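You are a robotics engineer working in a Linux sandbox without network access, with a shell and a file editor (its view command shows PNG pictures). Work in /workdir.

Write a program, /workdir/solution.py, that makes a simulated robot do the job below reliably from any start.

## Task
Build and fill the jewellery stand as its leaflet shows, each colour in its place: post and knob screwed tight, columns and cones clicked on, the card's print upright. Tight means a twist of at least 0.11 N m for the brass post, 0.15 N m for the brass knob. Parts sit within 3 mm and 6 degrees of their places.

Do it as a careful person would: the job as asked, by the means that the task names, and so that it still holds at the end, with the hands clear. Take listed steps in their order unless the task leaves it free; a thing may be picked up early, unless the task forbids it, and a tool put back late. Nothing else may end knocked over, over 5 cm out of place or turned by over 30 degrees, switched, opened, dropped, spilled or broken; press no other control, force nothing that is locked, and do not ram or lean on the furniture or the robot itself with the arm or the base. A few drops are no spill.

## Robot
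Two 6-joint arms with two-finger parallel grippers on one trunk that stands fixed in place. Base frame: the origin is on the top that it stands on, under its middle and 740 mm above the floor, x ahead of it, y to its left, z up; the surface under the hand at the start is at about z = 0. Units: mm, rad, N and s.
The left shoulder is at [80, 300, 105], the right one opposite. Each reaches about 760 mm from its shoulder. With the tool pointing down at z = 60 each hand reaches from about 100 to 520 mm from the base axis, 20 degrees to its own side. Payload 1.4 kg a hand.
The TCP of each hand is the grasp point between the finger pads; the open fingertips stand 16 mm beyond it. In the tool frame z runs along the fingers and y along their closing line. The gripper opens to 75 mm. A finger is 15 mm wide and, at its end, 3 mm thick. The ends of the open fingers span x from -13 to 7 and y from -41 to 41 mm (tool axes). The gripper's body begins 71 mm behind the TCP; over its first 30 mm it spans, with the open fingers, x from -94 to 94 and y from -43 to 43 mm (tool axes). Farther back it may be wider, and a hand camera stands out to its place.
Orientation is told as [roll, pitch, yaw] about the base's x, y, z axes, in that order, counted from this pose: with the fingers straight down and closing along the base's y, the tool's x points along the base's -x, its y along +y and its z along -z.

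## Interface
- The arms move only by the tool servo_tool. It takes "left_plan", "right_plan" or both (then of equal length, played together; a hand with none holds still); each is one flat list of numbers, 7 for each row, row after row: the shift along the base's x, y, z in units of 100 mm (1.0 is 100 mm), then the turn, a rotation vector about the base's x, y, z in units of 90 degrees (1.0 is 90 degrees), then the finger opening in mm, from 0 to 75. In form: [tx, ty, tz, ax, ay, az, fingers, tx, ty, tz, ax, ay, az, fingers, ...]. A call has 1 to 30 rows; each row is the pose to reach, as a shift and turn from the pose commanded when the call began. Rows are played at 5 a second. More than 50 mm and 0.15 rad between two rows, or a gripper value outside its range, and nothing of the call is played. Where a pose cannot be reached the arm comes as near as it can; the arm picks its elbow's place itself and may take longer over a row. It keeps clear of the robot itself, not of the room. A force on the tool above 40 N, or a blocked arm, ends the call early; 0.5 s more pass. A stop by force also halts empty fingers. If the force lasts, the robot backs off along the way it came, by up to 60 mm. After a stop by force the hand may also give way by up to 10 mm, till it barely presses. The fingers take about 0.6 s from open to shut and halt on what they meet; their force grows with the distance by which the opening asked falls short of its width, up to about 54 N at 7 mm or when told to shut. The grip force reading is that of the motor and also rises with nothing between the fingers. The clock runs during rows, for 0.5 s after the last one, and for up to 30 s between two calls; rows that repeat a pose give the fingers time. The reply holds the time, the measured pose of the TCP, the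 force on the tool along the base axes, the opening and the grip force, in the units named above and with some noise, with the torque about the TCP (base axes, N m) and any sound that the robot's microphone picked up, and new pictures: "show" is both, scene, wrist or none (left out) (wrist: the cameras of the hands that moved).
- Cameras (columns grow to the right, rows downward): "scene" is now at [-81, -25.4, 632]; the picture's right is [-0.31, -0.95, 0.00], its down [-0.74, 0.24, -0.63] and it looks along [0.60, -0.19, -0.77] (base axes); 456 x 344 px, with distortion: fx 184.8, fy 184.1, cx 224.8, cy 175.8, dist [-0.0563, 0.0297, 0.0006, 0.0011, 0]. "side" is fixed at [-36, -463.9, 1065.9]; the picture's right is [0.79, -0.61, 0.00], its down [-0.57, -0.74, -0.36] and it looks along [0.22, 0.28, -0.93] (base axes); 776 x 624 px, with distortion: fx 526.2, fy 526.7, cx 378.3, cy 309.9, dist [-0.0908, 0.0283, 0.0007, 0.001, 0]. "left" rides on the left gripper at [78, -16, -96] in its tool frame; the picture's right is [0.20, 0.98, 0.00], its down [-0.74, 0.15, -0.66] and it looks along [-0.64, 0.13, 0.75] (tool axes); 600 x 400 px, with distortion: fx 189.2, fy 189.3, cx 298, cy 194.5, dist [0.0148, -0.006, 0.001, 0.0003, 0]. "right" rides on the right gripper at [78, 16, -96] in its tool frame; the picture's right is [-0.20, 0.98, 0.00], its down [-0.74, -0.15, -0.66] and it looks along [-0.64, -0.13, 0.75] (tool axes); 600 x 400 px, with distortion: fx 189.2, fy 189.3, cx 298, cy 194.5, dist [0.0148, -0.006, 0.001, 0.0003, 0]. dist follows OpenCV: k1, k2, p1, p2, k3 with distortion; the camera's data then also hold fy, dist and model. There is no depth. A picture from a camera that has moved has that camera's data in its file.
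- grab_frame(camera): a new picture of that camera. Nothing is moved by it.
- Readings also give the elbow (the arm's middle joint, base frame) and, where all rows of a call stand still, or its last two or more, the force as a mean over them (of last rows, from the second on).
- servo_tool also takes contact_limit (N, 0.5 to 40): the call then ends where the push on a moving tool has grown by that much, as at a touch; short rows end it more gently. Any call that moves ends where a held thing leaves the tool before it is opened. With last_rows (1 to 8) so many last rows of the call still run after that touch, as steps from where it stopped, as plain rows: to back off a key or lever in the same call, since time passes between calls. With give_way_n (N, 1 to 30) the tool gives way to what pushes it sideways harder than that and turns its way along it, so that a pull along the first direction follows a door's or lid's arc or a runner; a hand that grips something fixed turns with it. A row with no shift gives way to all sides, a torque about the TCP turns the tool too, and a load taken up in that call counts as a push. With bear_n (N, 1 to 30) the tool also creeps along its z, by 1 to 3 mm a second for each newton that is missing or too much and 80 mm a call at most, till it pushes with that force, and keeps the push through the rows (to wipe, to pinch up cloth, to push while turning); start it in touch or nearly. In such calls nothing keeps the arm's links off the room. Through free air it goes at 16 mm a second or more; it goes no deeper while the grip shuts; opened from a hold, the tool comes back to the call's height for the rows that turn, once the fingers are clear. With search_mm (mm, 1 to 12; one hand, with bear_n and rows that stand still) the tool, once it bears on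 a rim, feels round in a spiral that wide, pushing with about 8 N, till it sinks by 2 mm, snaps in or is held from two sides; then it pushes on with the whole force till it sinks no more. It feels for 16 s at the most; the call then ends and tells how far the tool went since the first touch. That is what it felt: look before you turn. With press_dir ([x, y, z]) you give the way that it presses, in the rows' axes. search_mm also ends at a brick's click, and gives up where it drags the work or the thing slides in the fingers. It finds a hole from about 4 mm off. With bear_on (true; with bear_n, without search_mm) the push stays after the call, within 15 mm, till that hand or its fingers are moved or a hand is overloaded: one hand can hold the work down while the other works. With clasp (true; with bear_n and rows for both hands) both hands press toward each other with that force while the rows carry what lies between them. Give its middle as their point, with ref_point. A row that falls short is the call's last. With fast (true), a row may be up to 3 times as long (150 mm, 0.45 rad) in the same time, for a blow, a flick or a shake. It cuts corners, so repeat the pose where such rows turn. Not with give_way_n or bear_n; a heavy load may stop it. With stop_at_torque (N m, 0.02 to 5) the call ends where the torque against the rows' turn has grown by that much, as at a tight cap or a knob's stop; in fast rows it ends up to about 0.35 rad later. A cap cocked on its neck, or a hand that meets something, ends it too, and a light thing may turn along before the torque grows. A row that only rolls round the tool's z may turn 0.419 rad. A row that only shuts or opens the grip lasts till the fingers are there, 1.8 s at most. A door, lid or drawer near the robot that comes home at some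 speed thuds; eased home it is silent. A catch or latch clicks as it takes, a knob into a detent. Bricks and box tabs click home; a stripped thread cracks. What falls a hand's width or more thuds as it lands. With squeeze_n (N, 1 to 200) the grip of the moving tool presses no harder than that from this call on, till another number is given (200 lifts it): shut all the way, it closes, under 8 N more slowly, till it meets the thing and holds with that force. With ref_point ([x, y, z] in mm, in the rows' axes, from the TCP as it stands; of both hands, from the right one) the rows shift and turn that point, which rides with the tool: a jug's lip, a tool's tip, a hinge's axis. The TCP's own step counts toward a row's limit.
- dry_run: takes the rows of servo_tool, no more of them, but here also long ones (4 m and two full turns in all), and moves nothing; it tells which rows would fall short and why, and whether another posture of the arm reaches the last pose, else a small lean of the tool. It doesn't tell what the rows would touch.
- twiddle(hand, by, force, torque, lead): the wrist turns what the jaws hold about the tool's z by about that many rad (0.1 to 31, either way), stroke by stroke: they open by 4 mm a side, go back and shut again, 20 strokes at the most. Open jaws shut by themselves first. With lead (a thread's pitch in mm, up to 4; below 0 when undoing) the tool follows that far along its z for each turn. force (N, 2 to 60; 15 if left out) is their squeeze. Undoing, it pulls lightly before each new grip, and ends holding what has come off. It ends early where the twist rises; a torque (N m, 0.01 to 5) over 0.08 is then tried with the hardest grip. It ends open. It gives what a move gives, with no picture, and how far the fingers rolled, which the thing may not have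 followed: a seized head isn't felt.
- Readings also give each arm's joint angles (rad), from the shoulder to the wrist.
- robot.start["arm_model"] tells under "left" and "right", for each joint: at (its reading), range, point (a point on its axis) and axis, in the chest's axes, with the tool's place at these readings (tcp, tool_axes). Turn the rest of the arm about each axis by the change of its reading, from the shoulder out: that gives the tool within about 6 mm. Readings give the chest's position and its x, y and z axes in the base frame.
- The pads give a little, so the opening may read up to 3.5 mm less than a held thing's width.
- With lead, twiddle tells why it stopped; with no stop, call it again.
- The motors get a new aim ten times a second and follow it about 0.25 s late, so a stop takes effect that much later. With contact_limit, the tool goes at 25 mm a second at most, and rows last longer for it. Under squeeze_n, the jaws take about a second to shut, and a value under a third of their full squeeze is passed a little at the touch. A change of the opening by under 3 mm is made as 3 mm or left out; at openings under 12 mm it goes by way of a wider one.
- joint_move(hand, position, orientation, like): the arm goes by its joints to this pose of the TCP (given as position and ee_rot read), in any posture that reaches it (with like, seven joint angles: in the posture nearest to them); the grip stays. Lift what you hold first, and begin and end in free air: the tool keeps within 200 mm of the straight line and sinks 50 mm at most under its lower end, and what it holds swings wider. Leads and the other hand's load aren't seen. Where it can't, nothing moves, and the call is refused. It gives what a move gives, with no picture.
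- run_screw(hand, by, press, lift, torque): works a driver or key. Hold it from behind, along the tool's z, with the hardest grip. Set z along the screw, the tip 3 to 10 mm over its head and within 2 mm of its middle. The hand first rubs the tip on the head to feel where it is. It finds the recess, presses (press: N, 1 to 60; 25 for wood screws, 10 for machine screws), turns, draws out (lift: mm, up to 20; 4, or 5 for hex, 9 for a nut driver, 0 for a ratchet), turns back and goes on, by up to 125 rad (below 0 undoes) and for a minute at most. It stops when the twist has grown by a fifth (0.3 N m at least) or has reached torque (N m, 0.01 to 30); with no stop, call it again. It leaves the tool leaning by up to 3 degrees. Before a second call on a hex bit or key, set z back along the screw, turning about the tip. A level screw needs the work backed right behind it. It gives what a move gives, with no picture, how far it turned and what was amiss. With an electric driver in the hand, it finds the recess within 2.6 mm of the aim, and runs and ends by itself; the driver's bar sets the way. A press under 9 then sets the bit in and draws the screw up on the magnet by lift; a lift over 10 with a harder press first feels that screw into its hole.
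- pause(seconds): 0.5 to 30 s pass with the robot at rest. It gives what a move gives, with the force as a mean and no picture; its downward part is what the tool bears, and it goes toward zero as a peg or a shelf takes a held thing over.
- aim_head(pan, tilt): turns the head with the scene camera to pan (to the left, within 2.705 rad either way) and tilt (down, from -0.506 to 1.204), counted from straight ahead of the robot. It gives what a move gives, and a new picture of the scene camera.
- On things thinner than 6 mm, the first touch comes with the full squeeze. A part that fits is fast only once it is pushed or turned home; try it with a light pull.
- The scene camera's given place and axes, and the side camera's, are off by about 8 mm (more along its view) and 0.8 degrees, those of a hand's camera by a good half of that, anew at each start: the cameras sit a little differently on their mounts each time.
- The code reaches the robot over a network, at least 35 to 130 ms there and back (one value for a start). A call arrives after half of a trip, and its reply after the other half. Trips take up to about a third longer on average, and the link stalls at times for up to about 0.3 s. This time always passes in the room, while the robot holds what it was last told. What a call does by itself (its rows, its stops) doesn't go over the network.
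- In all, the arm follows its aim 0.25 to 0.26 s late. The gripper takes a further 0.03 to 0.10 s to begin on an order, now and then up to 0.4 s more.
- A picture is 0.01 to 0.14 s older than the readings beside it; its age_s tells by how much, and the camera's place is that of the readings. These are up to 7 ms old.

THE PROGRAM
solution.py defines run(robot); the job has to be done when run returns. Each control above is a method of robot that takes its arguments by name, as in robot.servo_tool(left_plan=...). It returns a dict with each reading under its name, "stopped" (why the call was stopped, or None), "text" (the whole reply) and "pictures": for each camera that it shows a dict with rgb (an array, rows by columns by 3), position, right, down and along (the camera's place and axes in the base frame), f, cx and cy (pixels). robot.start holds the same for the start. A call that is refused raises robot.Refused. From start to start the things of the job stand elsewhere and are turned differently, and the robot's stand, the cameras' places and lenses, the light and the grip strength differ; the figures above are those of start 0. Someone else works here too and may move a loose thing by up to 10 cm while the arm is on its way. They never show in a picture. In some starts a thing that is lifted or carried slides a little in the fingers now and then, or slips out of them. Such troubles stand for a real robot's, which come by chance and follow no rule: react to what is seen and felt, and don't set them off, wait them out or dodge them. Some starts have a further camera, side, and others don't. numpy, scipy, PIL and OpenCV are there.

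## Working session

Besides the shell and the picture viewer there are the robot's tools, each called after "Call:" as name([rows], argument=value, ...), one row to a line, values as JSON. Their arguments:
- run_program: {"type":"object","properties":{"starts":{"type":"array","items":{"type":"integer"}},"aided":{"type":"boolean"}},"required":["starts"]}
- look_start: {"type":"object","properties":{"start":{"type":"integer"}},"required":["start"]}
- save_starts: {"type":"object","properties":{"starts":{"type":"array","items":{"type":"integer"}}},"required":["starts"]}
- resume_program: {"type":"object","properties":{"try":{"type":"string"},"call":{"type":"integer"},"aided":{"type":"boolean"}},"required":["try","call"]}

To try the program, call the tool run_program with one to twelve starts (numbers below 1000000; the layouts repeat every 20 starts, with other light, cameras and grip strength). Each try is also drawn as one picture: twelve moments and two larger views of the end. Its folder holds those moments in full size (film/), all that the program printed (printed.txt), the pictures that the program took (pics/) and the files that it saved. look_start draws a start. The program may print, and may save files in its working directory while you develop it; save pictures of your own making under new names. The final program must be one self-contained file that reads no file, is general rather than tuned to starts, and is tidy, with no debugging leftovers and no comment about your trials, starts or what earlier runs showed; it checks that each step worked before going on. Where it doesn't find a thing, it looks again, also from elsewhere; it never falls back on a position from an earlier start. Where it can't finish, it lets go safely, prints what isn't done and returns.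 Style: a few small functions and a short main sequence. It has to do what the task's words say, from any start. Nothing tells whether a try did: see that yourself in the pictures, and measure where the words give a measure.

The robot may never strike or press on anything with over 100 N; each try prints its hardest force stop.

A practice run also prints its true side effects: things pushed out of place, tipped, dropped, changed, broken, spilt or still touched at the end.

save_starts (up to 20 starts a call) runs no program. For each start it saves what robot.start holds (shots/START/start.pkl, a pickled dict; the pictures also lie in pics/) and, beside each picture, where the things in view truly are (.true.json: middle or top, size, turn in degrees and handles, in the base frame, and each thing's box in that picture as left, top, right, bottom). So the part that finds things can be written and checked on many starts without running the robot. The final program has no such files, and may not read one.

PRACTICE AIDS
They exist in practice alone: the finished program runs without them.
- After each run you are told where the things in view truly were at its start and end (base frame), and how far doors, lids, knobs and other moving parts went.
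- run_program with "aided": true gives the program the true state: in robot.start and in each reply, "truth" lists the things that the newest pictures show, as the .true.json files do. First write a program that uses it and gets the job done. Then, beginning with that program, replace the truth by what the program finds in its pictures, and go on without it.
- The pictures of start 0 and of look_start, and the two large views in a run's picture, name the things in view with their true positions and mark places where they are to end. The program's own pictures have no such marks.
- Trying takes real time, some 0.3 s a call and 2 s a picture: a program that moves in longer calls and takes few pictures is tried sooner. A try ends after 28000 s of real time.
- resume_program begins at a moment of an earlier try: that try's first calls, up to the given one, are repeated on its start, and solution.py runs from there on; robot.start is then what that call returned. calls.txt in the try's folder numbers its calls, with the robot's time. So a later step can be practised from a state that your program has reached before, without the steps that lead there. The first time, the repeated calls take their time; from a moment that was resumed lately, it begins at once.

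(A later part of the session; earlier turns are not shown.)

```bash
cd /workdir; cat src/a_geom.py src/b_shapes.py
```

```text
"""Builds and fills the jewellery stand.

The arms' readings are a few degrees off, so each arm first calibrates itself
against the marble base. Every part is then found, gripped and set down by
fitting its known outline to the pictures of the hand camera.
Lengths are in mm, angles in rad. A pose is (position, rotation matrix).
"""
import contextlib
import functools
import itertools

import cv2
import numpy as np
from scipy.linalg import block_diag
from scipy.spatial.transform import Rotation

UP = np.array([0.0, 0.0, 1.0])
EYE = np.eye(3)
ORIGIN = (np.zeros(3), EYE)


class Trouble(Exception):
    """A step did not work."""


# ---------------------------------------------------------------- geometry

def vec(*values):
    return np.array(values, float)


def unit(v):
    return v / (np.linalg.norm(v, axis=-1, keepdims=True) + 1e-12)


def rot(rotvec):
    return cv2.Rodrigues(np.asarray(rotvec, float))[0]


def rotvec(R):
    return Rotation.from_matrix(R).as_rotvec()


def about(axis, angle):
    """Rotation matrices about coordinate axis 0, 1 or 2, for an angle or an array of them."""
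    c, s = np.cos(angle), np.sin(angle)
    i, j = (axis + 1) % 3, (axis + 2) % 3
    R = np.zeros(np.shape(angle) + (3, 3))
    R[..., axis, axis] = 1
    R[..., i, i], R[..., j, j], R[..., j, i], R[..., i, j] = c, c, s, -s
    return R


def wrap(angle):
    return (angle + np.pi) % (2 * np.pi) - np.pi


def compose(a, b):
    return a[0] + a[1] @ b[0], a[1] @ b[1]


def inverse(a):
    return -a[1].T @ a[0], a[1].T


def apply(pose, points):
    return np.asarray(points, float) @ pose[1].T + pose[0]


def nudged(pose, change):
    """The pose shifted by change[:3] and turned about its own origin by change[3:]."""
    return pose[0] + change[:3], rot(change[3:]) @ pose[1]


def difference(a, b):
    return np.r_[a[0] - b[0], rotvec(a[1] @ b[1].T)]


def slopes(function, size, step=1e-5):
    """Jacobian of a function at the zero vector of this size."""
    at_zero = function(np.zeros(size))
    return np.array([(function(e * step) - at_zero) / step for e in np.eye(size)]).T


def lifted(pose, height):
    return pose[0] + UP * height, pose[1]


def yaw_of(R):
    return np.arctan2(R[1, 0], R[0, 0])


def hand_axes(yaw, lean):
    """Tool axes with the camera behind the fingers as seen along yaw, the fingertips leaning forward."""
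    return about(2, yaw) @ about(1, np.pi - np.asarray(lean))


def heading(R):
    """Yaw and lean of tool axes."""
    return np.arctan2(-R[0, 1], R[1, 1]), np.arctan2(-R[2, 0], -R[2, 2])
import pickle #D
np.set_printoptions(precision=1, suppress=True, linewidth=200, legacy='1.25') #D
def say(*a): print(*a, file=open('dbg.txt', 'a')) #D
SC = vec(1, 1, 1, 1e3, 1e3, 1e3) #D
def brief(r, s='right'): return 't%.0f F%s M%s w%.1f f%.0f %s' % (r['time'], r[s+'_force'], r[s+'_moment'], r[s+'_grip_width'], r[s+'_grip_force'], ' '.join(l for l in r['text'].split('\n') if not l.startswith(('left_', 'right_', 'chest', 'head', 'time')) and 'allow a turn' not in l)[:200]) #D
def flat(x): return ('T', x.name, [k for k, v in globals().items() if v is x.shape][:1], x.tint, x.pose) if isinstance(x, Thing) else [flat(y) for y in x] if isinstance(x, list) else x #D
def keep(tag, view, **k): pickle.dump((tag, view.arm.reply['time'], {**view.picture, 'rgb': cv2.imencode('.png', view.picture['rgb'])[1]}, view.pose, cv2.imencode('.png', np.uint8(view.free))[1], {n: flat(x) for n, x in k.items()}), open('views.pkl', 'ab')) #D

# ---------------------------------------------------------------- the kit

class Lathe:
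    """A round part: its profile and that of its bore, each as (radius, height) from the foot up."""

    def __init__(self, profile, bore=()):
        self.profile, self.bore, self.step = np.array(profile, float), np.reshape(bore, (-1, 2)), 1.5
        self.radius, self.height = self.profile.max(0)
        pieces = zip(self.profile, self.profile[1:])
        self.slices = np.vstack([np.linspace(a, b, 2 + int(abs(b[1] - a[1]) / 1.5)) for a, b in pieces])

    def covers(self, eye, points, grow=0.0, far=np.inf):
        """Which rays from the eye through the points meet the part (in its own frame) within far lengths."""
        def within(circles, grow):
            t = (circles[:, 1] - eye[2]) / (ray[:, 2:] + 1e-9)
            rho = np.hypot(eye[0] + ray[:, :1] * t, eye[1] + ray[:, 1:2] * t)
            return (rho <= circles[:, 0] + grow) & (t > 0), t

        ray = points - eye
        meets, t = within(self.slices, grow)
        return (meets & (t < far)).any(1) & ~(within(self.bore, -grow)[0].all(1) & bool(self.bore.size))

    def distance(self, points):
        rho, z = np.hypot(points[..., :1], points[..., 1:2]), points[..., 2:]
        radii, levels = self.profile.T
        aside = np.maximum(rho - np.maximum(radii[1:], radii[:-1]), 0)
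        return np.hypot(aside, np.maximum(np.maximum(levels[:-1] - z, z - levels[1:]), 0)).min(-1)

    def balls(self):
        """Small balls (x, y, z, radius) that stand for its surface."""
        a = np.linspace(0, 2 * np.pi, 4 + int(self.radius / 3), endpoint=False)
        rims = np.vstack([self.profile, self.slices[::8]])
        return np.vstack([np.c_[r * np.cos(a), r * np.sin(a), z + 0 * a, 0 * a] for r, z in rims])

    def outline(self, eye, step=1.5):
        """Points of the outline seen from the eye, and their outward normals; but for a bored part's glossy underside."""
        facing, away = np.arctan2(eye[1], eye[0]), np.hypot(eye[0], eye[1])
        points, tangents = [], []
        for r, z in np.vstack([self.profile, self.bore]):
            a = facing + np.linspace(0, 2 * np.pi, max(10 if r > 3.6 or not self.bore.size else 40, int(2 * np.pi * r / step)), endpoint=False)
            points.append(np.c_[r * np.cos(a), r * np.sin(a), z + 0 * a])
            tangents.append(np.c_[-np.sin(a), np.cos(a), 0 * a])
        for (r0, z0), (r1, z1) in zip(self.profile, self.profile[1:]):
            slope = (r1 - r0) / max(z1 - z0, 1e-6)
            reach, n = r0 + slope * (eye[2] - z0), int((z1 - z0) / step)
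            if n and abs(reach) < away:
                z = z0 + (z1 - z0) * (np.arange(n) + 0.5) / n
                r = r0 + slope * (z - z0)
                for a in facing + np.arccos(reach / away) * vec(1, -1):
                    points.append(np.c_[r * np.cos(a), r * np.sin(a), z])
                    tangents.append(np.tile([slope * np.cos(a), slope * np.sin(a), 1], (n, 1)))
        points = np.vstack(points)
        normals = unit(np.cross(points - eye, np.vstack(tangents)))
        ahead, behind = (self.covers(eye, points + s * normals) for s in (0.25, -0.25))
        normals[ahead] *= -1
        mirroring = bool(self.bore.size) & (np.hypot(*points.T[:2]) > max(self.radius - 3.5, 20)) & (normals[:, 2] < -0.3)
        mirroring &= (normals * points)[:, :2].sum(1) > 0
        keep = (ahead != behind) & ~mirroring
        return points[keep], normals[keep]


class Block:
    """A box standing on its foot, with chamfers along its top and bottom."""

    def __init__(self, length, width, low, high, chamfer=0.0):
        self.half, self.low, self.height, self.chamfer = vec(length, width) / 2, low, high, chamfer
        self.radius, self.step = np.linalg.norm(self.half), max(1.5, length / 100)

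    def distance(self, points):
        inside = np.clip(points, np.r_[-self.half, self.low], np.r_[self.half, self.height])
        return np.linalg.norm(points - inside, axis=-1)

    def balls(self):
        xs = np.linspace(-self.half[0], self.half[0], 7)
        return np.array(list(itertools.product(xs, [0], np.linspace(self.low, self.height, 4), [self.half[1]])))

    def covers(self, eye, points, grow=0.0, far=np.inf):
        ray = points - eye + 1e-9
        a = (np.r_[-self.half - grow, self.low] - eye) / ray
        b = (np.r_[self.half + grow, self.height + grow] - eye) / ray
        enter, leave = np.minimum(a, b).max(1), np.maximum(a, b).min(1)
        return (enter < leave) & (leave > 0) & (enter < far)

    def outline(self, eye, step=1.5):
        c, points, normals = self.chamfer, [], []
        for axis, sign in itertools.product((0, 1), (1, -1)):
            out, along, half = sign * EYE[axis], EYE[1 - axis], self.half[axis]
            corners = np.array([(half - c, self.low), (half, self.low + c),
                                (half, self.height - c), (half - c, self.height)])
            d, z = corners[np.argmax((corners[:, 0] - eye @ out) / (eye[2] - corners[:, 1]))]
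            end = self.half[1 - axis] - 2 * c - 1
            line = d * out + z * UP + np.arange(-end, end, step)[:, None] * along
            normal = unit(np.cross(line - eye, along))
            points.append(line)
            normals.append(normal * np.sign(normal @ out)[:, None])
        for corner in itertools.product((1, -1), (1, -1)):
            z = np.arange(self.low + c + 1, self.height - c - 1, step)
            line = np.c_[np.tile(self.half * corner, (len(z), 1)), z]
            normal = unit(np.cross(line - eye, UP))
            normal *= np.sign(normal[:, :2] @ (self.half * corner))[:, None]
            free = ~self.covers(eye, line + 0.25 * normal)
            points.append(line[free])
            normals.append(normal[free])
        return np.vstack(points), np.vstack(normals)


class Jaws:
    """The edges of the fingers that a hand camera sees, in the tool frame."""
    radius, height, step = 60, 0, 1.5
    # from, to, the stretch between them that is used, outward; y counts from the pad
    EDGES = [((7.81, 1.02, 16), (7.98, 6.48, -14.87), (0.15, 0.8, 10), (0, 1, 0)),
             ((7.98, 6.48, -14.87), (8.14, 21.88, -52.25), (0.15, 0.9, 20), (0, 1, 0)),
             ((-5.19, -1.15, 10.54), (-40.49, 1.05, -28.96), (0.2, 1, 20), (0, -1, 0)),
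             ((4.8, 0.8, 16), (4.8, 1, 16), (0, 1, 3), (1, 0, 1))]

    def __init__(self, opening):
        self.opening = opening

    def outline(self, eye, step=None):
        points, normals = [], []
        for (a, b, stretch, outward), mirror in itertools.product(self.EDGES, (vec(1, 1, 1), vec(1, -1, 1))):
            a, b = (mirror * (vec(0, self.opening / 2, 0) + end) for end in (a, b))
            points.append(a + np.linspace(*stretch)[:, None] * (b - a))
            normal = unit(np.cross(points[-1] - eye, b - a))
            normals.append(normal * np.sign(normal @ (mirror * outward))[:, None])
        return np.vstack(points), np.vstack(normals)


TOP = 18.0
SLAB = Block(299.6, 169.6, 2, TOP, 2)
SLOT = Block(67.5, 13.7, 0, 11.4)
BIG_PEG = Lathe([(5.7, 0), (5.7, 17.8), (4, 19.5)])
SMALL_PEG = Lathe([(3.75, 0), (3.75, 7.9)])
STUD = Lathe([(2.95, 0), (2.95, 10.1), (2.6, 10.4)])
POST = Lathe([(10.5, 0), (10.5, 20.7), (7.8, 20.7), (7.8, 84.6), (10.8, 84.6), (10.8, 89.7), (2.9, 89.7), (2.9, 103.7)])
DISH = Lathe([(34.5, 0), (36, 3), (36, 15.5), (35.2, 16.5)], [(3.5, 0), (3.5, 3)])
KNOB = Lathe([(7.6, 0), (7.6, 17.8), (12.1, 18), (12.7, 20), (12.7, 28.1), (11.7, 29.9)])
COLUMN = Lathe([(24.7, 0), (24.7, 69), (19, 81.5)])
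CONE = Lathe([(13.7, 0), (13.7, 10.5), (6.7, 10.5), (6.7, 29), (2.7, 44)])
BANGLE = Lathe([(32.9, 0), (34.2, 3), (35, 8), (34.2, 13), (32.9, 16)], [(29.6, 0), (28.4, 3), (28, 8), (28.4, 13), (29.6, 16)])
RING = Lathe([(11, 0), (11.5, 2.5), (11.5, 7.5), (11, 10)], [(9.3, 0), (8.3, 2.5), (8.3, 7.5), (9.3, 10)])
CARD = Block(60, 3, 0, 45)
BOARD = Block(92, 112, 0, 7.5)
LEAFLET = Block(418, 297, 0, 3)

# Places on the base, in its own frame: x to the right, y to the back.
POST_PLACE = vec(0, 40, TOP)
COLUMN_PLACES = [vec(-100, 35, TOP), vec(100, 35, TOP)]
CONE_PLACES = [vec(-110, -50, TOP), vec(-55, -50, TOP), vec(0, -50, TOP)]
CARD_PLACE = vec(95, -55, TOP)


class Thing:
    """A shape of some tint at a pose."""

    def __init__(self, name, shape, tint, position=(0, 0, 0), axes=EYE):
        self.name, self.shape, self.tint = name, shape, tint
        self.pose = (np.array(position, float), axes)

    def at(self, pose):
        return Thing(self.name, self.shape, self.tint, *pose)

    def carried(self, frame):
        """This thing, given in a frame, as it stands where that frame is given."""
        return self.at(compose(frame, self.pose))

    def outline(self, eye, step=1.5):
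        points, normals = self.shape.outline(apply(inverse(self.pose), eye), step)
        return apply(self.pose, points), normals @ self.pose[1].T

    def hides(self, eye, points, tint):
        """Which outline points of this tint lie behind the thing, or before it without contrast."""
        back, far = inverse(self.pose), np.inf if tint == self.tint else 0.98
        return self.shape.covers(apply(back, eye), apply(back, points), 1.2, far)

    def may_hide(self, eye, other):
        """A quick test whether the two can overlap as seen from the eye."""
        rays = [apply(t.pose, UP * t.shape.height / 2) - eye for t in (self, other)]
        sizes = [np.hypot(t.shape.radius, t.shape.height / 2) + 3 for t in (self, other)]
        wide = sum(np.arcsin(min(1, size / np.linalg.norm(ray))) for size, ray in zip(sizes, rays))
        return np.arccos(min(1, unit(rays[0]) @ unit(rays[1]))) < wide

    def distance(self, points):
        return self.shape.distance(apply(inverse(self.pose), points))

    @property
    def balls(self):
        balls = self.shape.balls()
        return np.c_[apply(self.pose, balls[:, :3]), balls[:, 3]]

    @property
    def top(self):
        return self.balls[:, 2].max()


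class Part:
    """A loose thing, or several that stand together, and where it was last seen."""

    def __init__(self, *pieces, pose=None):
        self.pieces, self.pose, self.found = list(pieces), pose, pose is not None
        self.handled, self.dropped, self.phantoms = False, False, []

    def piece(self, name):
        return next((piece for piece in self.pieces if piece.name == name), None)

    def things(self):
        return [piece.carried(self.pose) for piece in self.pieces] if self.pose else []

    def lose(self):
        self.found, self.dropped = False, self.handled
        self.phantoms.append(self.pose[0])


def bare_base():
    """The pieces of the empty base, in its own frame."""
    pegs = [(BIG_PEG, p) for p in COLUMN_PLACES] + [(SMALL_PEG, p) for p in CONE_PLACES] + [(STUD, POST_PLACE)]
    return [Thing("slab", SLAB, "light"), Thing("slot", SLOT, "brass", CARD_PLACE)] + [
        Thing("peg", shape, "brass", place) for shape, place in pegs]


def kit():
    """The loose parts, the more telling ones first."""
    holder = Part(Thing("holder", BOARD, "brass"), Thing("post", POST, "brass", (0, 31, 8)),
                  Thing("card", CARD, "light", (0, -35, 8)))
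    things = [Thing("column", COLUMN, "black")] * 2 + [Thing("dish", DISH, "mint")] + [Thing("cone", CONE, "black")] * 3
    things += [Thing(tint + " bangle", BANGLE, tint) for tint in ("red", "blue", "yellow", "green", "purple")]
    things += [Thing("white bangle", BANGLE, "light"), Thing("knob", KNOB, "brass"), Thing("gold ring", RING, "brass"),
               Thing("pink ring", RING, "pink"), Thing("teal ring", RING, "teal")]
    return [holder] + [Part(thing) for thing in things]
```

```bash
cd /workdir; cat src/c_vision.py src/e_plan.py
```

```text
# ---------------------------------------------------------------- pictures

# tint: (hue, half width of its hues, least saturation)
HUES = {"brass": (38, 20, 0.5), "red": (0, 14, 0.5), "yellow": (45, 16, 0.5), "green": (130, 30, 0.3),
        "blue": (220, 24, 0.35), "purple": (282, 28, 0.3), "pink": (342, 18, 0.33),
        "teal": (172, 24, 0.3), "mint": (160, 45, 0.08)}

# One finger and the gripper's body as convex pieces, in the tool frame; y counts from the pad.
FINGER = [[(6, 0, 16), (6, 2.5, 16), (-8, 0, 14), (-8, 2.5, 14), (8, 0, -15), (8, 6.5, -15), (-30, 0, -15)],
          [(8, 0, -15), (8, 6.5, -15), (-30, 0, -15), (8, 0, -62), (8, 22, -52), (8, 23, -66),
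           (-72, 0, -62), (-72, 23, -62)]]
SHADED, SHADE = ("mint",), 0.5
EDGE_NOISE = 0.7    # pixels by which single edge points scatter
HALO = 0.2          # pixels by which blur makes a whole thing look larger or smaller
BODY = list(itertools.product((7, -80), (-62, 62), (-60, -85)))


def ramp(x, low, high):
    return np.clip((x - low) / (high - low), 0, 1)


def sample(image, pixels):
    flat = np.ascontiguousarray(pixels.reshape(-1, 2), np.float32)
    padded = np.resize(flat, (-(-len(flat) // 1024) + 1, 1024, 2)) if len(flat) else np.zeros((1, 1, 2), "f")
    values = cv2.remap(image, padded, None, cv2.INTER_LINEAR, borderMode=cv2.BORDER_REPLICATE)
    return values.reshape((-1,) + image.shape[2:])[:len(flat)].reshape(pixels.shape[:-1] + image.shape[2:])


class View:
    """A picture, the pose of its camera, and which of its pixels the hand itself hides."""

    def __init__(self, picture, pose=None):
        given = np.array([picture["right"], picture["down"], picture["along"]]).T
        self.picture, self.pose = picture, pose or (np.array(picture["position"]), rot(rotvec(given)))
        self.rgb = picture["rgb"].astype(np.float32)
        self.free = np.zeros(self.rgb.shape[:2], np.float32)
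        self.free[3:-3, 3:-3] = 1
        self.maps = {}

    def pixels(self, local):
        """Pixels of points given in the camera's frame."""
        p = self.picture
        k1, k2, p1, p2 = p["dist"][:4]
        depth = np.maximum(local[..., 2], 1e-3)
        x, y = local[..., 0] / depth, local[..., 1] / depth
        r2 = np.minimum(x * x + y * y, 4.5)
        k = 1 + k1 * r2 + k2 * r2 * r2
        u = p["f"] * (x * k + 2 * p1 * x * y + p2 * (r2 + 2 * x * x)) + p["cx"]
        v = p["fy"] * (y * k + p1 * (r2 + 2 * y * y) + 2 * p2 * x * y) + p["cy"]
        return np.where(local[..., 2:] > 10, np.clip(np.stack([u, v], -1), -3000, 3000), -3000)

    def project(self, points, pose=None):
        position, axes = pose or self.pose
        return self.pixels((points - position) @ axes)

    def trace(self, points, normals):
        """Pixels of outline points, and the outline's outward directions there."""
        pixels = self.project(points)
        along = self.project(points + 0.1 * unit(np.cross(normals, points - self.pose[0]))) - pixels
        across = unit(along[:, ::-1] * [1, -1])
        outward = self.project(points + 0.1 * normals) - pixels
        return pixels, across * np.sign((across * outward).sum(1))[:, None]

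    def hide_hand(self, mount, opening, margin):
        pieces = [np.array(BODY, float)]
        pieces += [(np.array(piece) + [0, opening / 2, 0]) * [1, s, 1] for piece in FINGER for s in (1, -1)]
        hidden = np.zeros(self.free.shape, np.uint8)
        for piece in pieces:
            cv2.fillConvexPoly(hidden, cv2.convexHull(np.round(self.project(piece, mount)).astype(np.int32)), 1)
        disc = cv2.getStructuringElement(cv2.MORPH_ELLIPSE, (2 * margin + 1,) * 2)
        self.free[cv2.dilate(hidden, disc) > 0] = 0

    def hsv(self):
        """Hue, saturation and value, with the colour cast of the grey surfaces taken out."""
        rgb = cv2.GaussianBlur(self.rgb, (0, 0), 0.6)
        high, low = rgb.max(2), rgb.min(2)
        grey = (high - low < 0.3 * high) & (high > 90) & (high < 235)
        cast = np.median(rgb[grey], 0) if grey.sum() > 500 else np.ones(3, np.float32)
        return cv2.split(cv2.cvtColor(rgb * (cast.mean() / cast), cv2.COLOR_RGB2HSV))

    def likeness(self, tint):
        """A map that steps up by about 1 where a thing of this tint begins."""
        if tint not in self.maps:
            hue, saturation, value = self.hsv
            if tint in HUES:
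                middle, width, least = HUES[tint]
                off = np.abs((hue - middle + 180) % 360 - 180)
                like = ramp(-off, -width - 8, -width) * ramp(saturation, 0.6 * least, 1.2 * least)
                like *= ramp(value, 12, 28) * (ramp(-saturation, -0.42, -0.32) if tint == "mint" else 1)
            elif tint == "light":
                like = 4.0 * np.log(value + 15) - 3 * ramp(saturation, 0.3, 0.5)
            elif tint == "black":
                like = -2.0 * np.log(np.minimum(value, 125) + 8)
            else:
                like = -3.0 * np.log(value + 15)
            self.maps[tint] = like.astype(np.float32)
        return self.maps[tint]

    def contrast(self, tint, pixels, outward, gap):
        """How well the picture shows an edge of this tint within gap pixels: from 0 to 1, 0 where hidden."""
        if (tint, gap) not in self.maps:
            self.maps[tint, gap] = cv2.GaussianBlur(self.likeness(tint), (0, 0), 0.4 * gap)
        like = self.maps[tint, gap]
        inner, outer = pixels - gap * outward, pixels + gap * outward
        step = np.clip(sample(like, inner) - sample(like, outer), -0.3, 1)
        return step * sample(self.free, inner) * sample(self.free, outer)

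    def edges(self, tint, pixels, outward, reach):
        """The nearest edges of this tint across an outline: their pixels, and weights from 0 to 1."""
        offsets = np.arange(-reach - 2, reach + 2.1, 0.5)
        line = pixels[:, None] + offsets[:, None] * outward[:, None]
        sideways = 0.8 * outward[:, None, ::-1] * [1, -1]
        rgb, like = (sum(sample(image, line + k * sideways) for k in (-1, 0, 1)) / 3
                     for image in (self.rgb, self.likeness(tint)))
        change = 0.6 * (rgb[:, 6:-2] - rgb[:, 2:-6]) + 0.4 * (rgb[:, 7:-1] - rgb[:, 1:-7])
        strength = change[..., 2] if tint == "brass" else np.linalg.norm(change, axis=2)
        inner = np.maximum(like, SHADE * ramp(-rgb.max(2), -70, -45)) if tint in SHADED else like
        step = np.minimum(np.maximum(inner[:, :-8], inner[:, 2:-6]) - like[:, 8:], 1)
        peak = np.zeros(strength.shape, bool)
        peak[:, 1:-1] = (strength[:, 1:-1] >= strength[:, :-2]) & (strength[:, 1:-1] > strength[:, 2:])
        offsets = offsets[4:-4]
        quality = peak * ramp(step, 0.15, 0.6) * ramp(strength, 3, 12)
        score = quality * np.sqrt(np.abs(strength)) * np.exp(-0.8 * (offsets / reach) ** 2)
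        rows, best = np.arange(len(pixels)), np.clip(score.argmax(1), 1, len(offsets) - 2)
        before, top, after = (strength[rows, best + k] for k in (-1, 0, 1))
        shift = offsets[best] + 0.25 * np.clip((after - before) / np.maximum(2 * top - before - after, 1e-6), -1, 1)
        found = pixels + shift[:, None] * outward
        return found, quality[rows, best] * (sample(self.free, found) > 0.9)


def open_outline(view, thing, others=(), step=1.5):
    """The part of a thing's outline that is in the picture and clear of the hand and of the others."""
    eye = view.pose[0]
    points, normals = thing.outline(eye, step)
    keep = sample(view.free, view.project(points)) > 0.9
    for other in others:
        if other is not thing and keep.any() and other.may_hide(eye, thing):
            keep[keep] = ~other.hides(eye, points[keep], thing.tint)
    return points[keep], normals[keep]


def spread(*sigmas):
    return np.diag(np.square(sigmas))


def seek(view, pieces, pose, doubt, gaps=(6, 4, 2.5, 1.5), trials=1200):
    """Random search, within the covariance doubt, for the change of pose that shows the pieces best."""
    root, best, rng = np.linalg.cholesky(doubt), np.zeros(6), np.random.default_rng(0)
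    for stage, gap in enumerate(gaps):
        now = nudged(pose, best)
        changes = rng.normal(size=(trials, 6)) @ root.T * 0.45 ** stage
        changes[0], score = 0, 0
        turns = about(2, changes[:, 5]) @ about(1, changes[:, 4]) @ about(0, changes[:, 3])
        for piece in pieces:
            points, normals = piece.carried(now).outline(view.pose[0], max(2, piece.shape.radius / 12))
            moved = (points - now[0]) @ turns.transpose(0, 2, 1) + now[0] + changes[:, None, :3]
            step = view.contrast(piece.tint, view.project(moved), view.trace(points, normals)[1], gap)
            score = score + step.sum(1) / np.sqrt(len(points) + 1)
        best = difference(nudged(now, changes[np.argmax(score)]), pose)
    return best


class Fit:
    """Lays the outlines of pieces, given in the frame pose, onto the edges of a picture.

    doubt is the covariance of pose. The result has the new pose, its change and its doubt, and for
    each piece how many of its points were open to view and how many of them match.
    """

    def __init__(self, view, pieces, pose, doubt, others=(), reaches=(5, 3, 2), start=None):
        state = np.r_[np.zeros(6) if start is None else start, np.zeros(len(pieces))]
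        prior = block_diag(np.linalg.inv(doubt), np.eye(len(pieces)) / HALO ** 2)
        for reach in reaches:
            self.pose = nudged(pose, state[:6])
            things, rows = [piece.carried(self.pose) for piece in pieces], []
            for thing in things:
                points, normals = open_outline(view, thing, things + list(others), thing.shape.step)
                pixels, outward = view.trace(points, normals)
                rows.append((points, outward) + view.edges(thing.tint, pixels, outward, reach))
            points, outward, found, weights = (np.concatenate(column) for column in zip(*rows))
            local = apply(inverse(self.pose), points)
            push = np.stack([((view.project(points + 0.01 * e) - view.project(points)) * outward).sum(1)
                             for e in EYE], 1) / 0.01
            counts = [len(row[0]) for row in rows]
            J = np.c_[push, np.cross(points - self.pose[0], push), np.repeat(np.eye(len(pieces)), counts, 0)]
            for _ in range(4):
                miss = ((view.project(apply(self.pose, local)) - found) * outward).sum(1) + J[:, 6:] @ state[6:]
                w = weights / (1 + (4 * miss / reach) ** 2) / EDGE_NOISE ** 2
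                posterior = np.linalg.inv(J.T @ (J * w[:, None]) + prior)
                state = state - posterior @ (J.T @ (w * miss) + prior @ state)
                self.change, self.doubt, self.pose = state[:6], posterior[:6, :6], nudged(pose, state[:6])
        self.halo = state[6:] #D
        matches = np.split((np.abs(miss) < 0.9) & (weights > 0.3), np.cumsum(counts)[:-1])
        self.open, self.matched = np.array(counts), np.array([m.sum() for m in matches])
        self.share = self.matched.sum() / max(self.open.sum(), 1)
        pixels_a_point = pieces[0].shape.step * view.picture["f"] / np.linalg.norm(self.pose[0] - view.pose[0])
        self.evidence = (self.matched.sum() - 0.5 * self.open.sum()) * pixels_a_point


def locate(view, pieces, pose, doubt, others=()):
    """The better of a fit that begins at the pose and one that begins with a search around it."""
    fit = Fit(view, pieces, pose, doubt, others)
    if fit.share > 0.8:
        return fit
    wide = Fit(view, pieces, pose, doubt, others, start=seek(view, pieces, pose, doubt))
    return wide if wide.matched.sum() > 1.1 * fit.matched.sum() + 3 else fit


def share_in_view(view, thing, others):
    return len(open_outline(view, thing, others)[0]) / max(len(thing.outline(view.pose[0])[0]), 1)


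def scan(view, thing, low, high, yaws=(0,), count=4):
    """The likeliest poses of a thing that stands between two corners on the table."""
    fine = float(np.clip(thing.shape.radius / 9, 2.5, 8))
    offsets = np.array([(x, y, 0) for x in np.arange(-7.5, 8) * fine for y in np.arange(-7.5, 8) * fine])
    found, like, eye = [], view.likeness(thing.tint), view.pose[0]
    for x, y in itertools.product(*(np.arange(a + 8 * fine, b + 8 * fine, 16 * fine) for a, b in zip(low, high))):
        middle = vec(x, y, thing.pose[0][2])
        pixels = view.project(middle + offsets * 1.3 + UP * thing.shape.height / 2)
        free = sample(view.free, pixels) > 0.9
        if free.mean() < 0.2 or np.linalg.norm(middle - eye) > 2.5 * eye[2] + 100:
            continue
        if thing.tint in HUES and sample(like, pixels[free]).max() < 0.3:
            continue
        for yaw in yaws:
            pose = (middle, about(2, yaw) @ thing.pose[1])
            points, normals = thing.at(pose).outline(eye, max(3, thing.shape.radius / 7))
            steps = view.contrast(thing.tint, view.project(points + offsets[:, None]), view.trace(points, normals)[1], 1.6)
            scores = steps.mean(1)
            found.append((scores.max(), (middle + offsets[scores.argmax()], pose[1])))
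    best = []
    for score, pose in sorted(found, key=lambda f: -f[0]):
        if score > 0.12 and all(np.linalg.norm(pose[0] - other[0]) > thing.shape.radius / 2 for other in best):
            best.append(pose)
    return best[:count]


# ---------------------------------------------------------------- ways through the air

def stacked(poses):
    return tuple(np.array(column) for column in zip(*poses))


def level(v):
    return v * [1, 1, 0]


def clearance(poses, balls, things, floor=0.0):
    """For each pose, the least gap between the balls that it carries and the things or the table; 40 at most."""
    centres = poses[0][:, None] + balls[:, :3] @ poses[1].transpose(0, 2, 1)
    radii = np.broadcast_to(balls[:, 3], centres.shape[:2])
    gaps = np.minimum(centres[..., 2] - radii - floor, 40)
    for thing in things:
        size = np.hypot(thing.shape.radius, thing.shape.height / 2) + 40 + radii
        near = ((centres - apply(thing.pose, UP * thing.shape.height / 2)) ** 2).sum(-1) < size ** 2
        if near.any():
            gaps[near] = np.minimum(gaps[near], thing.distance(centres[near]) - radii[near])
    return gaps.min(1)


def raised(arm, pose, height):
    """Readings for the pose lifted to a height; it leans out and draws in as much as that takes."""
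    out, radius = unit(level(pose[0] - arm.foot)), np.linalg.norm(level(pose[0] - arm.foot))
    options = sorted(itertools.product(np.arange(0, 1.2, 0.07), np.linspace(0, 1, 6)), key=sum)
    poses = [(arm.foot + out * max(radius + pull * (260 - radius), 190) + UP * max(pose[0][2], height),
              rot(-tilt * np.cross(UP, out)) @ pose[1]) for tilt, pull in options]
    q = arm.joints_for(stacked(poses))
    return q[np.argmax(np.minimum(leeway(q), 0.06))]


def route(arm, goal, things, ceiling):
    """The corners of a low way to the goal that passes over the ceiling, and how much room it lacks among the things."""
    balls = np.vstack([arm.balls(), arm.held.balls]) if arm.held else arm.balls()
    best = None, np.inf
    for height in ceiling + balls[:, 2].max() + np.arange(0, 250, 40):
        corners = [raised(arm, pose, height) for pose in (arm.pose, goal) if pose[0][2] < height]
        corners = [arm.q] + corners + [arm.joints_for(goal)]
        if np.isnan(corners).any():
            continue
        poses = arm.pose_at(np.array([arm.q] + spaced(corners, 8)))
        gaps = clearance(poses, balls, things)
        gone = np.r_[0, np.cumsum(np.linalg.norm(np.diff(poses[0], axis=0), axis=1))]
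        wanted = np.minimum(np.minimum(gaps[0] + 0.15 * gone, gaps[-1] + 0.15 * (gone[-1] - gone)), 25)
        lack = (wanted - gaps).max() + 1000 * (gaps.min() < 0.3 * min(gaps[0], gaps[-1]) - 2)
        if lack < best[1] - 2:
            best = corners[1:], lack
        if lack < 2:
            break
    return best


def viewpoints(arm, target, things, turn, lean, height):
    """Free tool poses with the target in clear view of the camera, those most like the one described first."""
    options = np.array(list(itertools.product(np.arange(-4, 5) * 0.3, np.arange(-4, 5) * 0.13, np.arange(-3, 4) * 25)))
    options = options[np.argsort(((options / [0.6, 0.2, 50]) ** 2).sum(1))] + [turn, lean, height]
    yaws, leans, heights = options[:, 0] + np.arctan2(*(target - arm.foot)[1::-1]), options[:, 1], options[:, 2]
    back = (heights - target[2]) * np.tan(np.minimum(leans, 0.9) + 0.33)
    R = hand_axes(yaws, leans)
    positions = np.c_[target[0] - back * np.cos(yaws), target[1] - back * np.sin(yaws), heights] - R @ arm.mount[0]
    usable = leeway(arm.joints_for((positions, R))) > 0.06
    balls = np.vstack([arm.balls(), arm.held.balls]) if arm.held else arm.balls()
    return (pose for pose in zip(positions[usable], R[usable]) if clearance(stacked([pose]), balls, things)[0] > 25)


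def stance_costs(arm, poses, rise, opening, things):
    """What speaks against each of these tool poses when it is come to from rise above; 100 rules it out."""
    poses = stacked(poses)
    low, high = (arm.joints_for(lifted(poses, height)) for height in (0, rise))
    room = np.minimum(leeway(low), leeway(high))
    gaps = np.min([clearance(lifted(poses, height), arm.balls(opening), things, -100)
                   for height in np.linspace(0, rise, 4)], 0)
    return (0.5 * np.nan_to_num(low[:, 5]) ** 2 + 0.03 * np.maximum(18 - gaps, 0) ** 2 + 100 * (gaps < 1)
            + 30 * np.maximum(0.14 - room, 0) + 100 * (room < 0.04))


def ranked(poses, costs):
    return [poses[i] for i in np.argsort(costs) if costs[i] < 100]
```

```bash
cd /workdir; cat src/d_arm.py
```

```text
# ---------------------------------------------------------------- the arms

JOINT_RANGE = np.array([(-2.5, 2.5), (-1.536, 2.06), (0.035, 3.054), (-1.536, 1.536), (-1.536, 1.536), (-2.06, 2.06)])
STIFFNESS = vec(80, 80, 80, 10, 10, 10) * 1000    # of the joints, in N mm a rad
UPPER_ARM, FOREARM, FOREARM_ANGLE = 264.0, np.hypot(60, 245), np.arctan2(60, 245)
WRIST, TCP = 74.0, vec(44, 0, 166.2)
# An arm's errors: offset and play of each joint, sag of three joints, shift and turn of the tool.
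ARM_ERRORS = np.r_[[0] * 6, -0.0027, 0, 0, -0.001, -0.0015, -0.003, [0] * 9]
ARM_DOUBT = np.r_[[0.025] * 6, 0.001, 0.0015, 0.0015, 0.002, 0.002, 0.004, 0.006, 0.006, 0.015, [1.5] * 3, [0.005] * 3]


def forward(q):
    """Pose of the TCP from the arm's foot, for one set of joint angles or an array of them."""
    q1, q2, q3, q4, q5, q6 = np.moveaxis(q, -1, 0)
    links = [(UPPER_ARM, q2), (FOREARM, q2 + q3 - FOREARM_ANGLE), (WRIST, q2 + q3 + q4)]
    out, up = 20 + sum(n * np.sin(a) for n, a in links), 105 + sum(n * np.cos(a) for n, a in links)
    R = about(2, q1) @ about(1, q2 + q3 + q4) @ about(0, q5) @ about(2, q6)
    return np.stack([out * np.cos(q1), out * np.sin(q1), up], -1) + R @ TCP, R


def backward(position, R):
    """Joint angles for a pose from the arm's foot, or for an array of poses; nan where it is too far."""
    x, y, z = np.moveaxis(position - R @ TCP, -1, 0)
    q1 = np.arctan2(y, x)
    M = about(2, -q1) @ R
    pitch = np.arctan2(M[..., 0, 2], M[..., 2, 2]) % (2 * np.pi)
    out, up = np.hypot(x, y) - 20 - WRIST * np.sin(pitch), z - 105 - WRIST * np.cos(pitch)
    cosine = (out ** 2 + up ** 2 - UPPER_ARM ** 2 - FOREARM ** 2) / (2 * UPPER_ARM * FOREARM)
    bend = np.arccos(np.where(np.abs(cosine) < 1, cosine, np.nan))
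    q2 = np.arctan2(out, up) - np.arctan2(FOREARM * np.sin(bend), UPPER_ARM + FOREARM * np.cos(bend))
    q3 = bend + FOREARM_ANGLE
    q5, q6 = -np.arcsin(np.clip(M[..., 1, 2], -1, 1)), np.arctan2(M[..., 1, 0], M[..., 1, 1])
    return np.stack([q1, q2, q3, pitch - q2 - q3, q5, q6], -1)


def leeway(q):
    """How far joint angles are from the nearest limit or a stretched elbow; below 0 where out of reach."""
    room = np.minimum(q - JOINT_RANGE[:, 0], JOINT_RANGE[:, 1] - q).min(-1)
    return np.nan_to_num(np.minimum(room, (q[..., 2] - FOREARM_ANGLE - 0.3) / 3), nan=-1)


def friction(q):
    """How far each joint stays behind its aim."""
    return vec(6.5, 7 + 0.03 * np.hypot(*forward(q)[0][:2]), 14, 10, 8.5, 8) / 1000


def joint_errors(q, sense, errors):
    """What is to be added to the readings q; sense tells which way each joint last moved."""
    elbow, forearm, hand = (np.sin(q[..., 1:n].sum(-1)) for n in (2, 3, 4))
    zero = 0 * elbow
    sag = np.stack([zero, errors[12] * (elbow + forearm - 1), errors[13] * (forearm - 1), errors[14] * hand, zero, zero], -1)
    return errors[:6] + errors[6:12] * sense + sag


def spaced(aims, pace, count=None):
    """Aims along the way through these, at most pace mm and a small turn apart; or so many of them."""
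    fine = np.vstack([aims[0]] + [np.linspace(a, b, 25)[1:] for a, b in zip(aims, aims[1:])])
    positions, axes = forward(fine)
    turns = np.linalg.norm(np.diff(axes, axis=0), axis=(1, 2)) / np.sqrt(2)
    length = np.cumsum(np.maximum(np.linalg.norm(np.diff(positions, axis=0), axis=1) / pace, turns / 0.125) + 1e-9)
    marks = np.linspace(0, length[-1], 1 + (count or 1 + int(length[-1])))[1:]
    return list(np.array([np.interp(marks, np.r_[0, length], joint) for joint in fine.T]).T)


class Arm:
    """One arm: where it truly is, and moves that allow for its errors and its friction."""

    def __init__(self, robot, side):
        self.robot, self.side = robot, side
        self.foot = vec(60, 300 if side == "left" else -300, 0)
        self.errors, self.opening, self.clicks = ARM_ERRORS, 75, 0
        self.held = self.gripped = None    # the thing in the tool frame: as last seen, and as it was taken
        self.note(robot.start)
        self.aim, self.bias = self.q.copy(), np.zeros(6)
        self.mount = compose(inverse(self.read_pose), View(robot.start["pictures"][side]).pose)

    def note(self, reply):
        roll, pitch, yaw = reply[self.side + "_ee_rot"]
        R = about(2, yaw) @ about(1, pitch) @ about(0, roll) @ about(1, np.pi)
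        self.read_pose = (np.array(reply[self.side + "_position"], float), R)
        self.q = backward(self.read_pose[0] - self.foot, R)
        self.width, self.reply = reply[self.side + "_grip_width"], reply
        self.clicks += "snap" in reply["text"]
        return reply

    @property
    def sense(self):
        return np.clip((self.aim - self.bias - self.q) / 0.008, -1, 1)

    def pose_at(self, q, sense=0.0, errors=None):
        """The tool's true pose at these readings."""
        errors = self.errors if errors is None else errors
        position, R = forward(q + joint_errors(q, sense, errors))
        return self.foot + position + R @ errors[15:18], R @ rot(errors[18:])

    @property
    def pose(self):
        return self.pose_at(self.q, self.sense)

    @property
    def angles(self):
        """The readings without the joints' play."""
        return self.q + self.errors[6:12] * self.sense

    def joints_for(self, pose):
        """The angles at which the tool truly has this pose, or these poses."""
        R = pose[1] @ rot(self.errors[18:]).T
        q = backward(pose[0] - self.foot - R @ self.errors[15:18], R)
        return q - joint_errors(q, 0, self.errors)

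    def plan(self, aims):
        steps = [difference(forward(aim), forward(self.aim)) for aim in aims]
        rows = [np.r_[step[:3] / 100, step[3:] / (np.pi / 2), self.opening] for step in steps]
        return {self.side + "_plan": np.concatenate(rows).tolist()}

    def can_go(self, corners, beyond):
        """Whether the robot finds this way, and then these readings, within reach and clear of itself."""
        aims = spaced([self.aim] + corners, 40, 30 - len(beyond)) + list(beyond)
        return not np.isnan(aims).any() and "short" not in self.robot.dry_run(**self.plan(aims))["text"]

    def send(self, aims, pace=40.0, rest=1, **options):
        """Plays these aims of the joints as rows, at pace mm a row at most."""
        rows = spaced([self.aim] + aims, pace) + [aims[-1]] * rest
        while rows:
            now, rows = rows[:30], rows[30:]
            wanted = {key: value for key, value in options.items() if key != "show" or not rows}
            reply = self.note(self.robot.servo_tool(**self.plan(now), **wanted))
            self.aim = now[-1]
            if reply["stopped"] or "out of reach" in reply["text"]:
                say("  STOP", brief(reply, self.side)) #D
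                self.forget_aim()
                if "torque" in str(reply["stopped"]):
                    break
                if reply["stopped"] or len(rows) > rest or np.abs(aims[-1] - self.q).max() > 0.08:
                    raise Trouble(reply["stopped"] or "the arm fell short")
                break
        return reply

    def forget_aim(self):
        """After the robot has changed the aim by itself, puts the aim where the arm is."""
        position, orientation, like = (self.reply[self.side + key] for key in ("_position", "_ee_rot", "_joint angles"))
        self.aim = self.q
        with contextlib.suppress(self.robot.Refused):
            self.note(self.robot.joint_move(hand=self.side, position=position, orientation=orientation, like=like))

    def follow(self, path, touch=False, **options):
        """Goes through these readings, each joint's aim ahead by its friction; in free air it learns what is left."""
        aims, at, way = [self.aim], self.angles, np.zeros(6)
        for q in path:
            moves = np.abs(q - at) > 0.002
            way, at = np.where(moves, np.sign(q - at), way), np.where(moves, q, at)
            aims.append(np.where(moves, q + self.bias + way * (friction(q) - self.errors[6:12]), aims[-1]))
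        reply = self.send(aims[1:], **options)
        if not touch and self.aim is aims[-1]:
            self.bias = np.clip(self.bias + 0.6 * np.abs(way) * (at - self.angles), -0.03, 0.03)
        return reply

    def line(self, pose, step=8.0):
        """Readings along the straight way to a pose."""
        change = difference(pose, self.pose)
        count = 1 + int(max(np.linalg.norm(change[:3]) / step, np.linalg.norm(change[3:]) / 0.08))
        poses = [nudged(self.pose, change * k / count) for k in range(1, count + 1)]
        path = self.joints_for(stacked(poses))
        if leeway(path).min() < -0.02:
            raise Trouble("a pose is out of reach")
        return path

    def slide(self, pose, **options):
        return self.follow(self.line(pose), **options)

    def miss(self, pose, point=(0, 0, 0)):
        """How far a point of the tool is from where it would be at this pose."""
        return apply(self.pose, point) - apply(pose, point)

    def settle(self, pose, point=(0, 0, 0), within=0.9):
        """Corrects the tool's place till a point of it is where it would be at this pose."""
        for i in range(5):
            if np.linalg.norm(self.miss(pose, point) * [1, 1, 0.5]) < within:
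                break
            self.slide(pose)
        say("  settled", i, self.miss(pose, point), self.bias * 1000) #D

    def exert(self, q, point=(0, 0, 0), force=0.0, torque=0.0):
        """At these readings, presses a point of the tool straight down (N) and twists it clockwise (N m)."""
        def work(change):
            moved = forward(q + change)
            return -force * apply(moved, point)[2] - 1000 * torque * difference(moved, forward(q))[5]

        return self.send([q + self.bias + slopes(work, 6) / STIFFNESS], pace=6, rest=3)

    def relax(self, **options):
        return self.send([self.q + self.bias], **options)

    def grip(self, opening, **options):
        self.opening = opening
        return self.send([self.aim], rest=3, **options)

    def balls(self, opening=None):
        """Balls (x, y, z, radius) that stand for the hand and what it holds, in the tool frame."""
        balls = [(x, y, -88, 20) for x in (-74, -44, -13) for y in (-40, 0, 40)]
        balls += [(-44, 0, z, 38) for z in (-125, -165, -205)] + [(30, 0, -108, 16), (78, self.mount[0][1], -103, 25)]
        for z, count in ((14, 2), (5, 3), (-6, 4), (-18, 4), (-33, 4), (-50, 4)):
            r = np.interp(-z, (-16, 15, 52), (2.5, 6.5, 22)) / 2
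            y = (self.opening if opening is None else opening) / 2 + r
            balls += [(x, s * y, z, r) for x in np.linspace(7 - r, 0.9 * z - 20.6 + r, count) for s in (1, -1)]
        return np.array(balls, float)

    def view(self):
        """The hand camera's picture in the last reply, or a new one."""
        pictures = self.reply["pictures"] or self.robot.grab_frame(camera=self.side)["pictures"]
        view = View(pictures[self.side], compose(self.pose, self.mount))
        view.hide_hand(self.mount, self.width, 4)
        view.arm, view.q, view.sense = self, self.q, self.sense
        return view

    def camera_at(self, view, errors=None):
        return compose(self.pose_at(view.q, view.sense, errors), self.mount)

    def fit_mount(self, views):
        """Finds where the camera sits on the hand from how the open fingers show in these views."""
        jaws, doubt = [Thing("jaws", Jaws(self.width), "dark")], spread(3, 3, 3, 0.005, 0.005, 0.005)
        bare = [View(view.picture, self.mount) for view in views]
        start = np.median([seek(view, jaws, ORIGIN, doubt, (3, 2, 1.5)) for view in bare], 0)
        fits = [Fit(view, jaws, ORIGIN, doubt, reaches=(3, 2, 2), start=start) for view in bare]
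        change = np.average([fit.change for fit in fits], 0, [fit.share ** 4 + 1e-9 for fit in fits])
        self.mount = compose(inverse(nudged(ORIGIN, change)), self.mount)
        for view in views:
            view.hide_hand(self.mount, self.width, 4)


class Gauge:
    """A Kalman filter over the base's place and the errors of both arms, fed with the hand cameras' pictures."""

    def __init__(self, arms):
        self.arms, self.base = arms, None
        self.doubt = spread(0, 0, 0, *ARM_DOUBT, *ARM_DOUBT)

    def guess_base(self, pose):
        self.base, self.doubt[:3], self.doubt[:, :3] = pose, 0, 0
        self.doubt[:3, :3] = spread(15, 15, 0.03)

    def changed(self, change):
        base = nudged(self.base, vec(change[0], change[1], 0, 0, 0, change[2]))
        return base, {arm: arm.errors + part for arm, part in zip(self.arms, np.split(change[3:], 2))}

    def measure(self, view, pieces, others=(), landmark=None):
        """Fits the base in a view, or else pieces that stand about at the pose landmark, and learns from it.

        Returns their pose as this view shows it, or None.
        """
        arm, pose = view.arm, landmark or self.base
        camera = view.pose = arm.camera_at(view)

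        def apparent(change):
            base, errors = self.changed(change[6:])
            true = nudged(arm.camera_at(view, errors[arm]), change[:6])
            return difference(compose(compose(camera, inverse(true)), landmark or base), pose)

        self.doubt[:3, :3] += spread(0.3, 0.3, 0.0015)
        shake, H = np.split(slopes(apparent, 6 + len(self.doubt)), [6], axis=1)
        doubt = H @ self.doubt @ H.T + shake @ spread(0.7, 0.7, 0.7, 0.003, 0.003, 0.003) @ shake.T
        if landmark:
            doubt += spread(3, 3, 3, 0.05, 0.05, 0.05)
        fit = Fit(view, pieces, pose, doubt, others) if np.trace(doubt[:3, :3]) < 5 ** 2 else None
        if not self.convincing(fit, doubt):
            fit = Fit(view, pieces, pose, doubt, others, start=seek(view, pieces, pose, doubt))
        say("  gauge", pieces[0].name, self.convincing(fit, doubt), fit.matched.sum(), fit.open.sum(), fit.change * SC) #D
        if not self.convincing(fit, doubt):
            keep("gauge", view, pieces=pieces, pose=pose, doubt=doubt, others=others) #D
            return None
        gain = self.doubt @ H.T @ np.linalg.inv(doubt)
        self.doubt = self.doubt - gain @ (doubt - fit.doubt) @ gain.T
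        self.base, errors = self.changed(gain @ fit.change)
        for each in self.arms:
            each.errors = errors[each]
        view.pose = arm.camera_at(view)
        return compose(compose(view.pose, inverse(camera)), fit.pose)

    @staticmethod
    def convincing(fit, doubt):
        if not fit or fit.matched[0] < 25 or (len(fit.matched) > 1 and fit.matched[1:].sum() < 25):
            return False
        return fit.share > 0.45 and fit.change @ np.linalg.solve(doubt, fit.change) < 60
```

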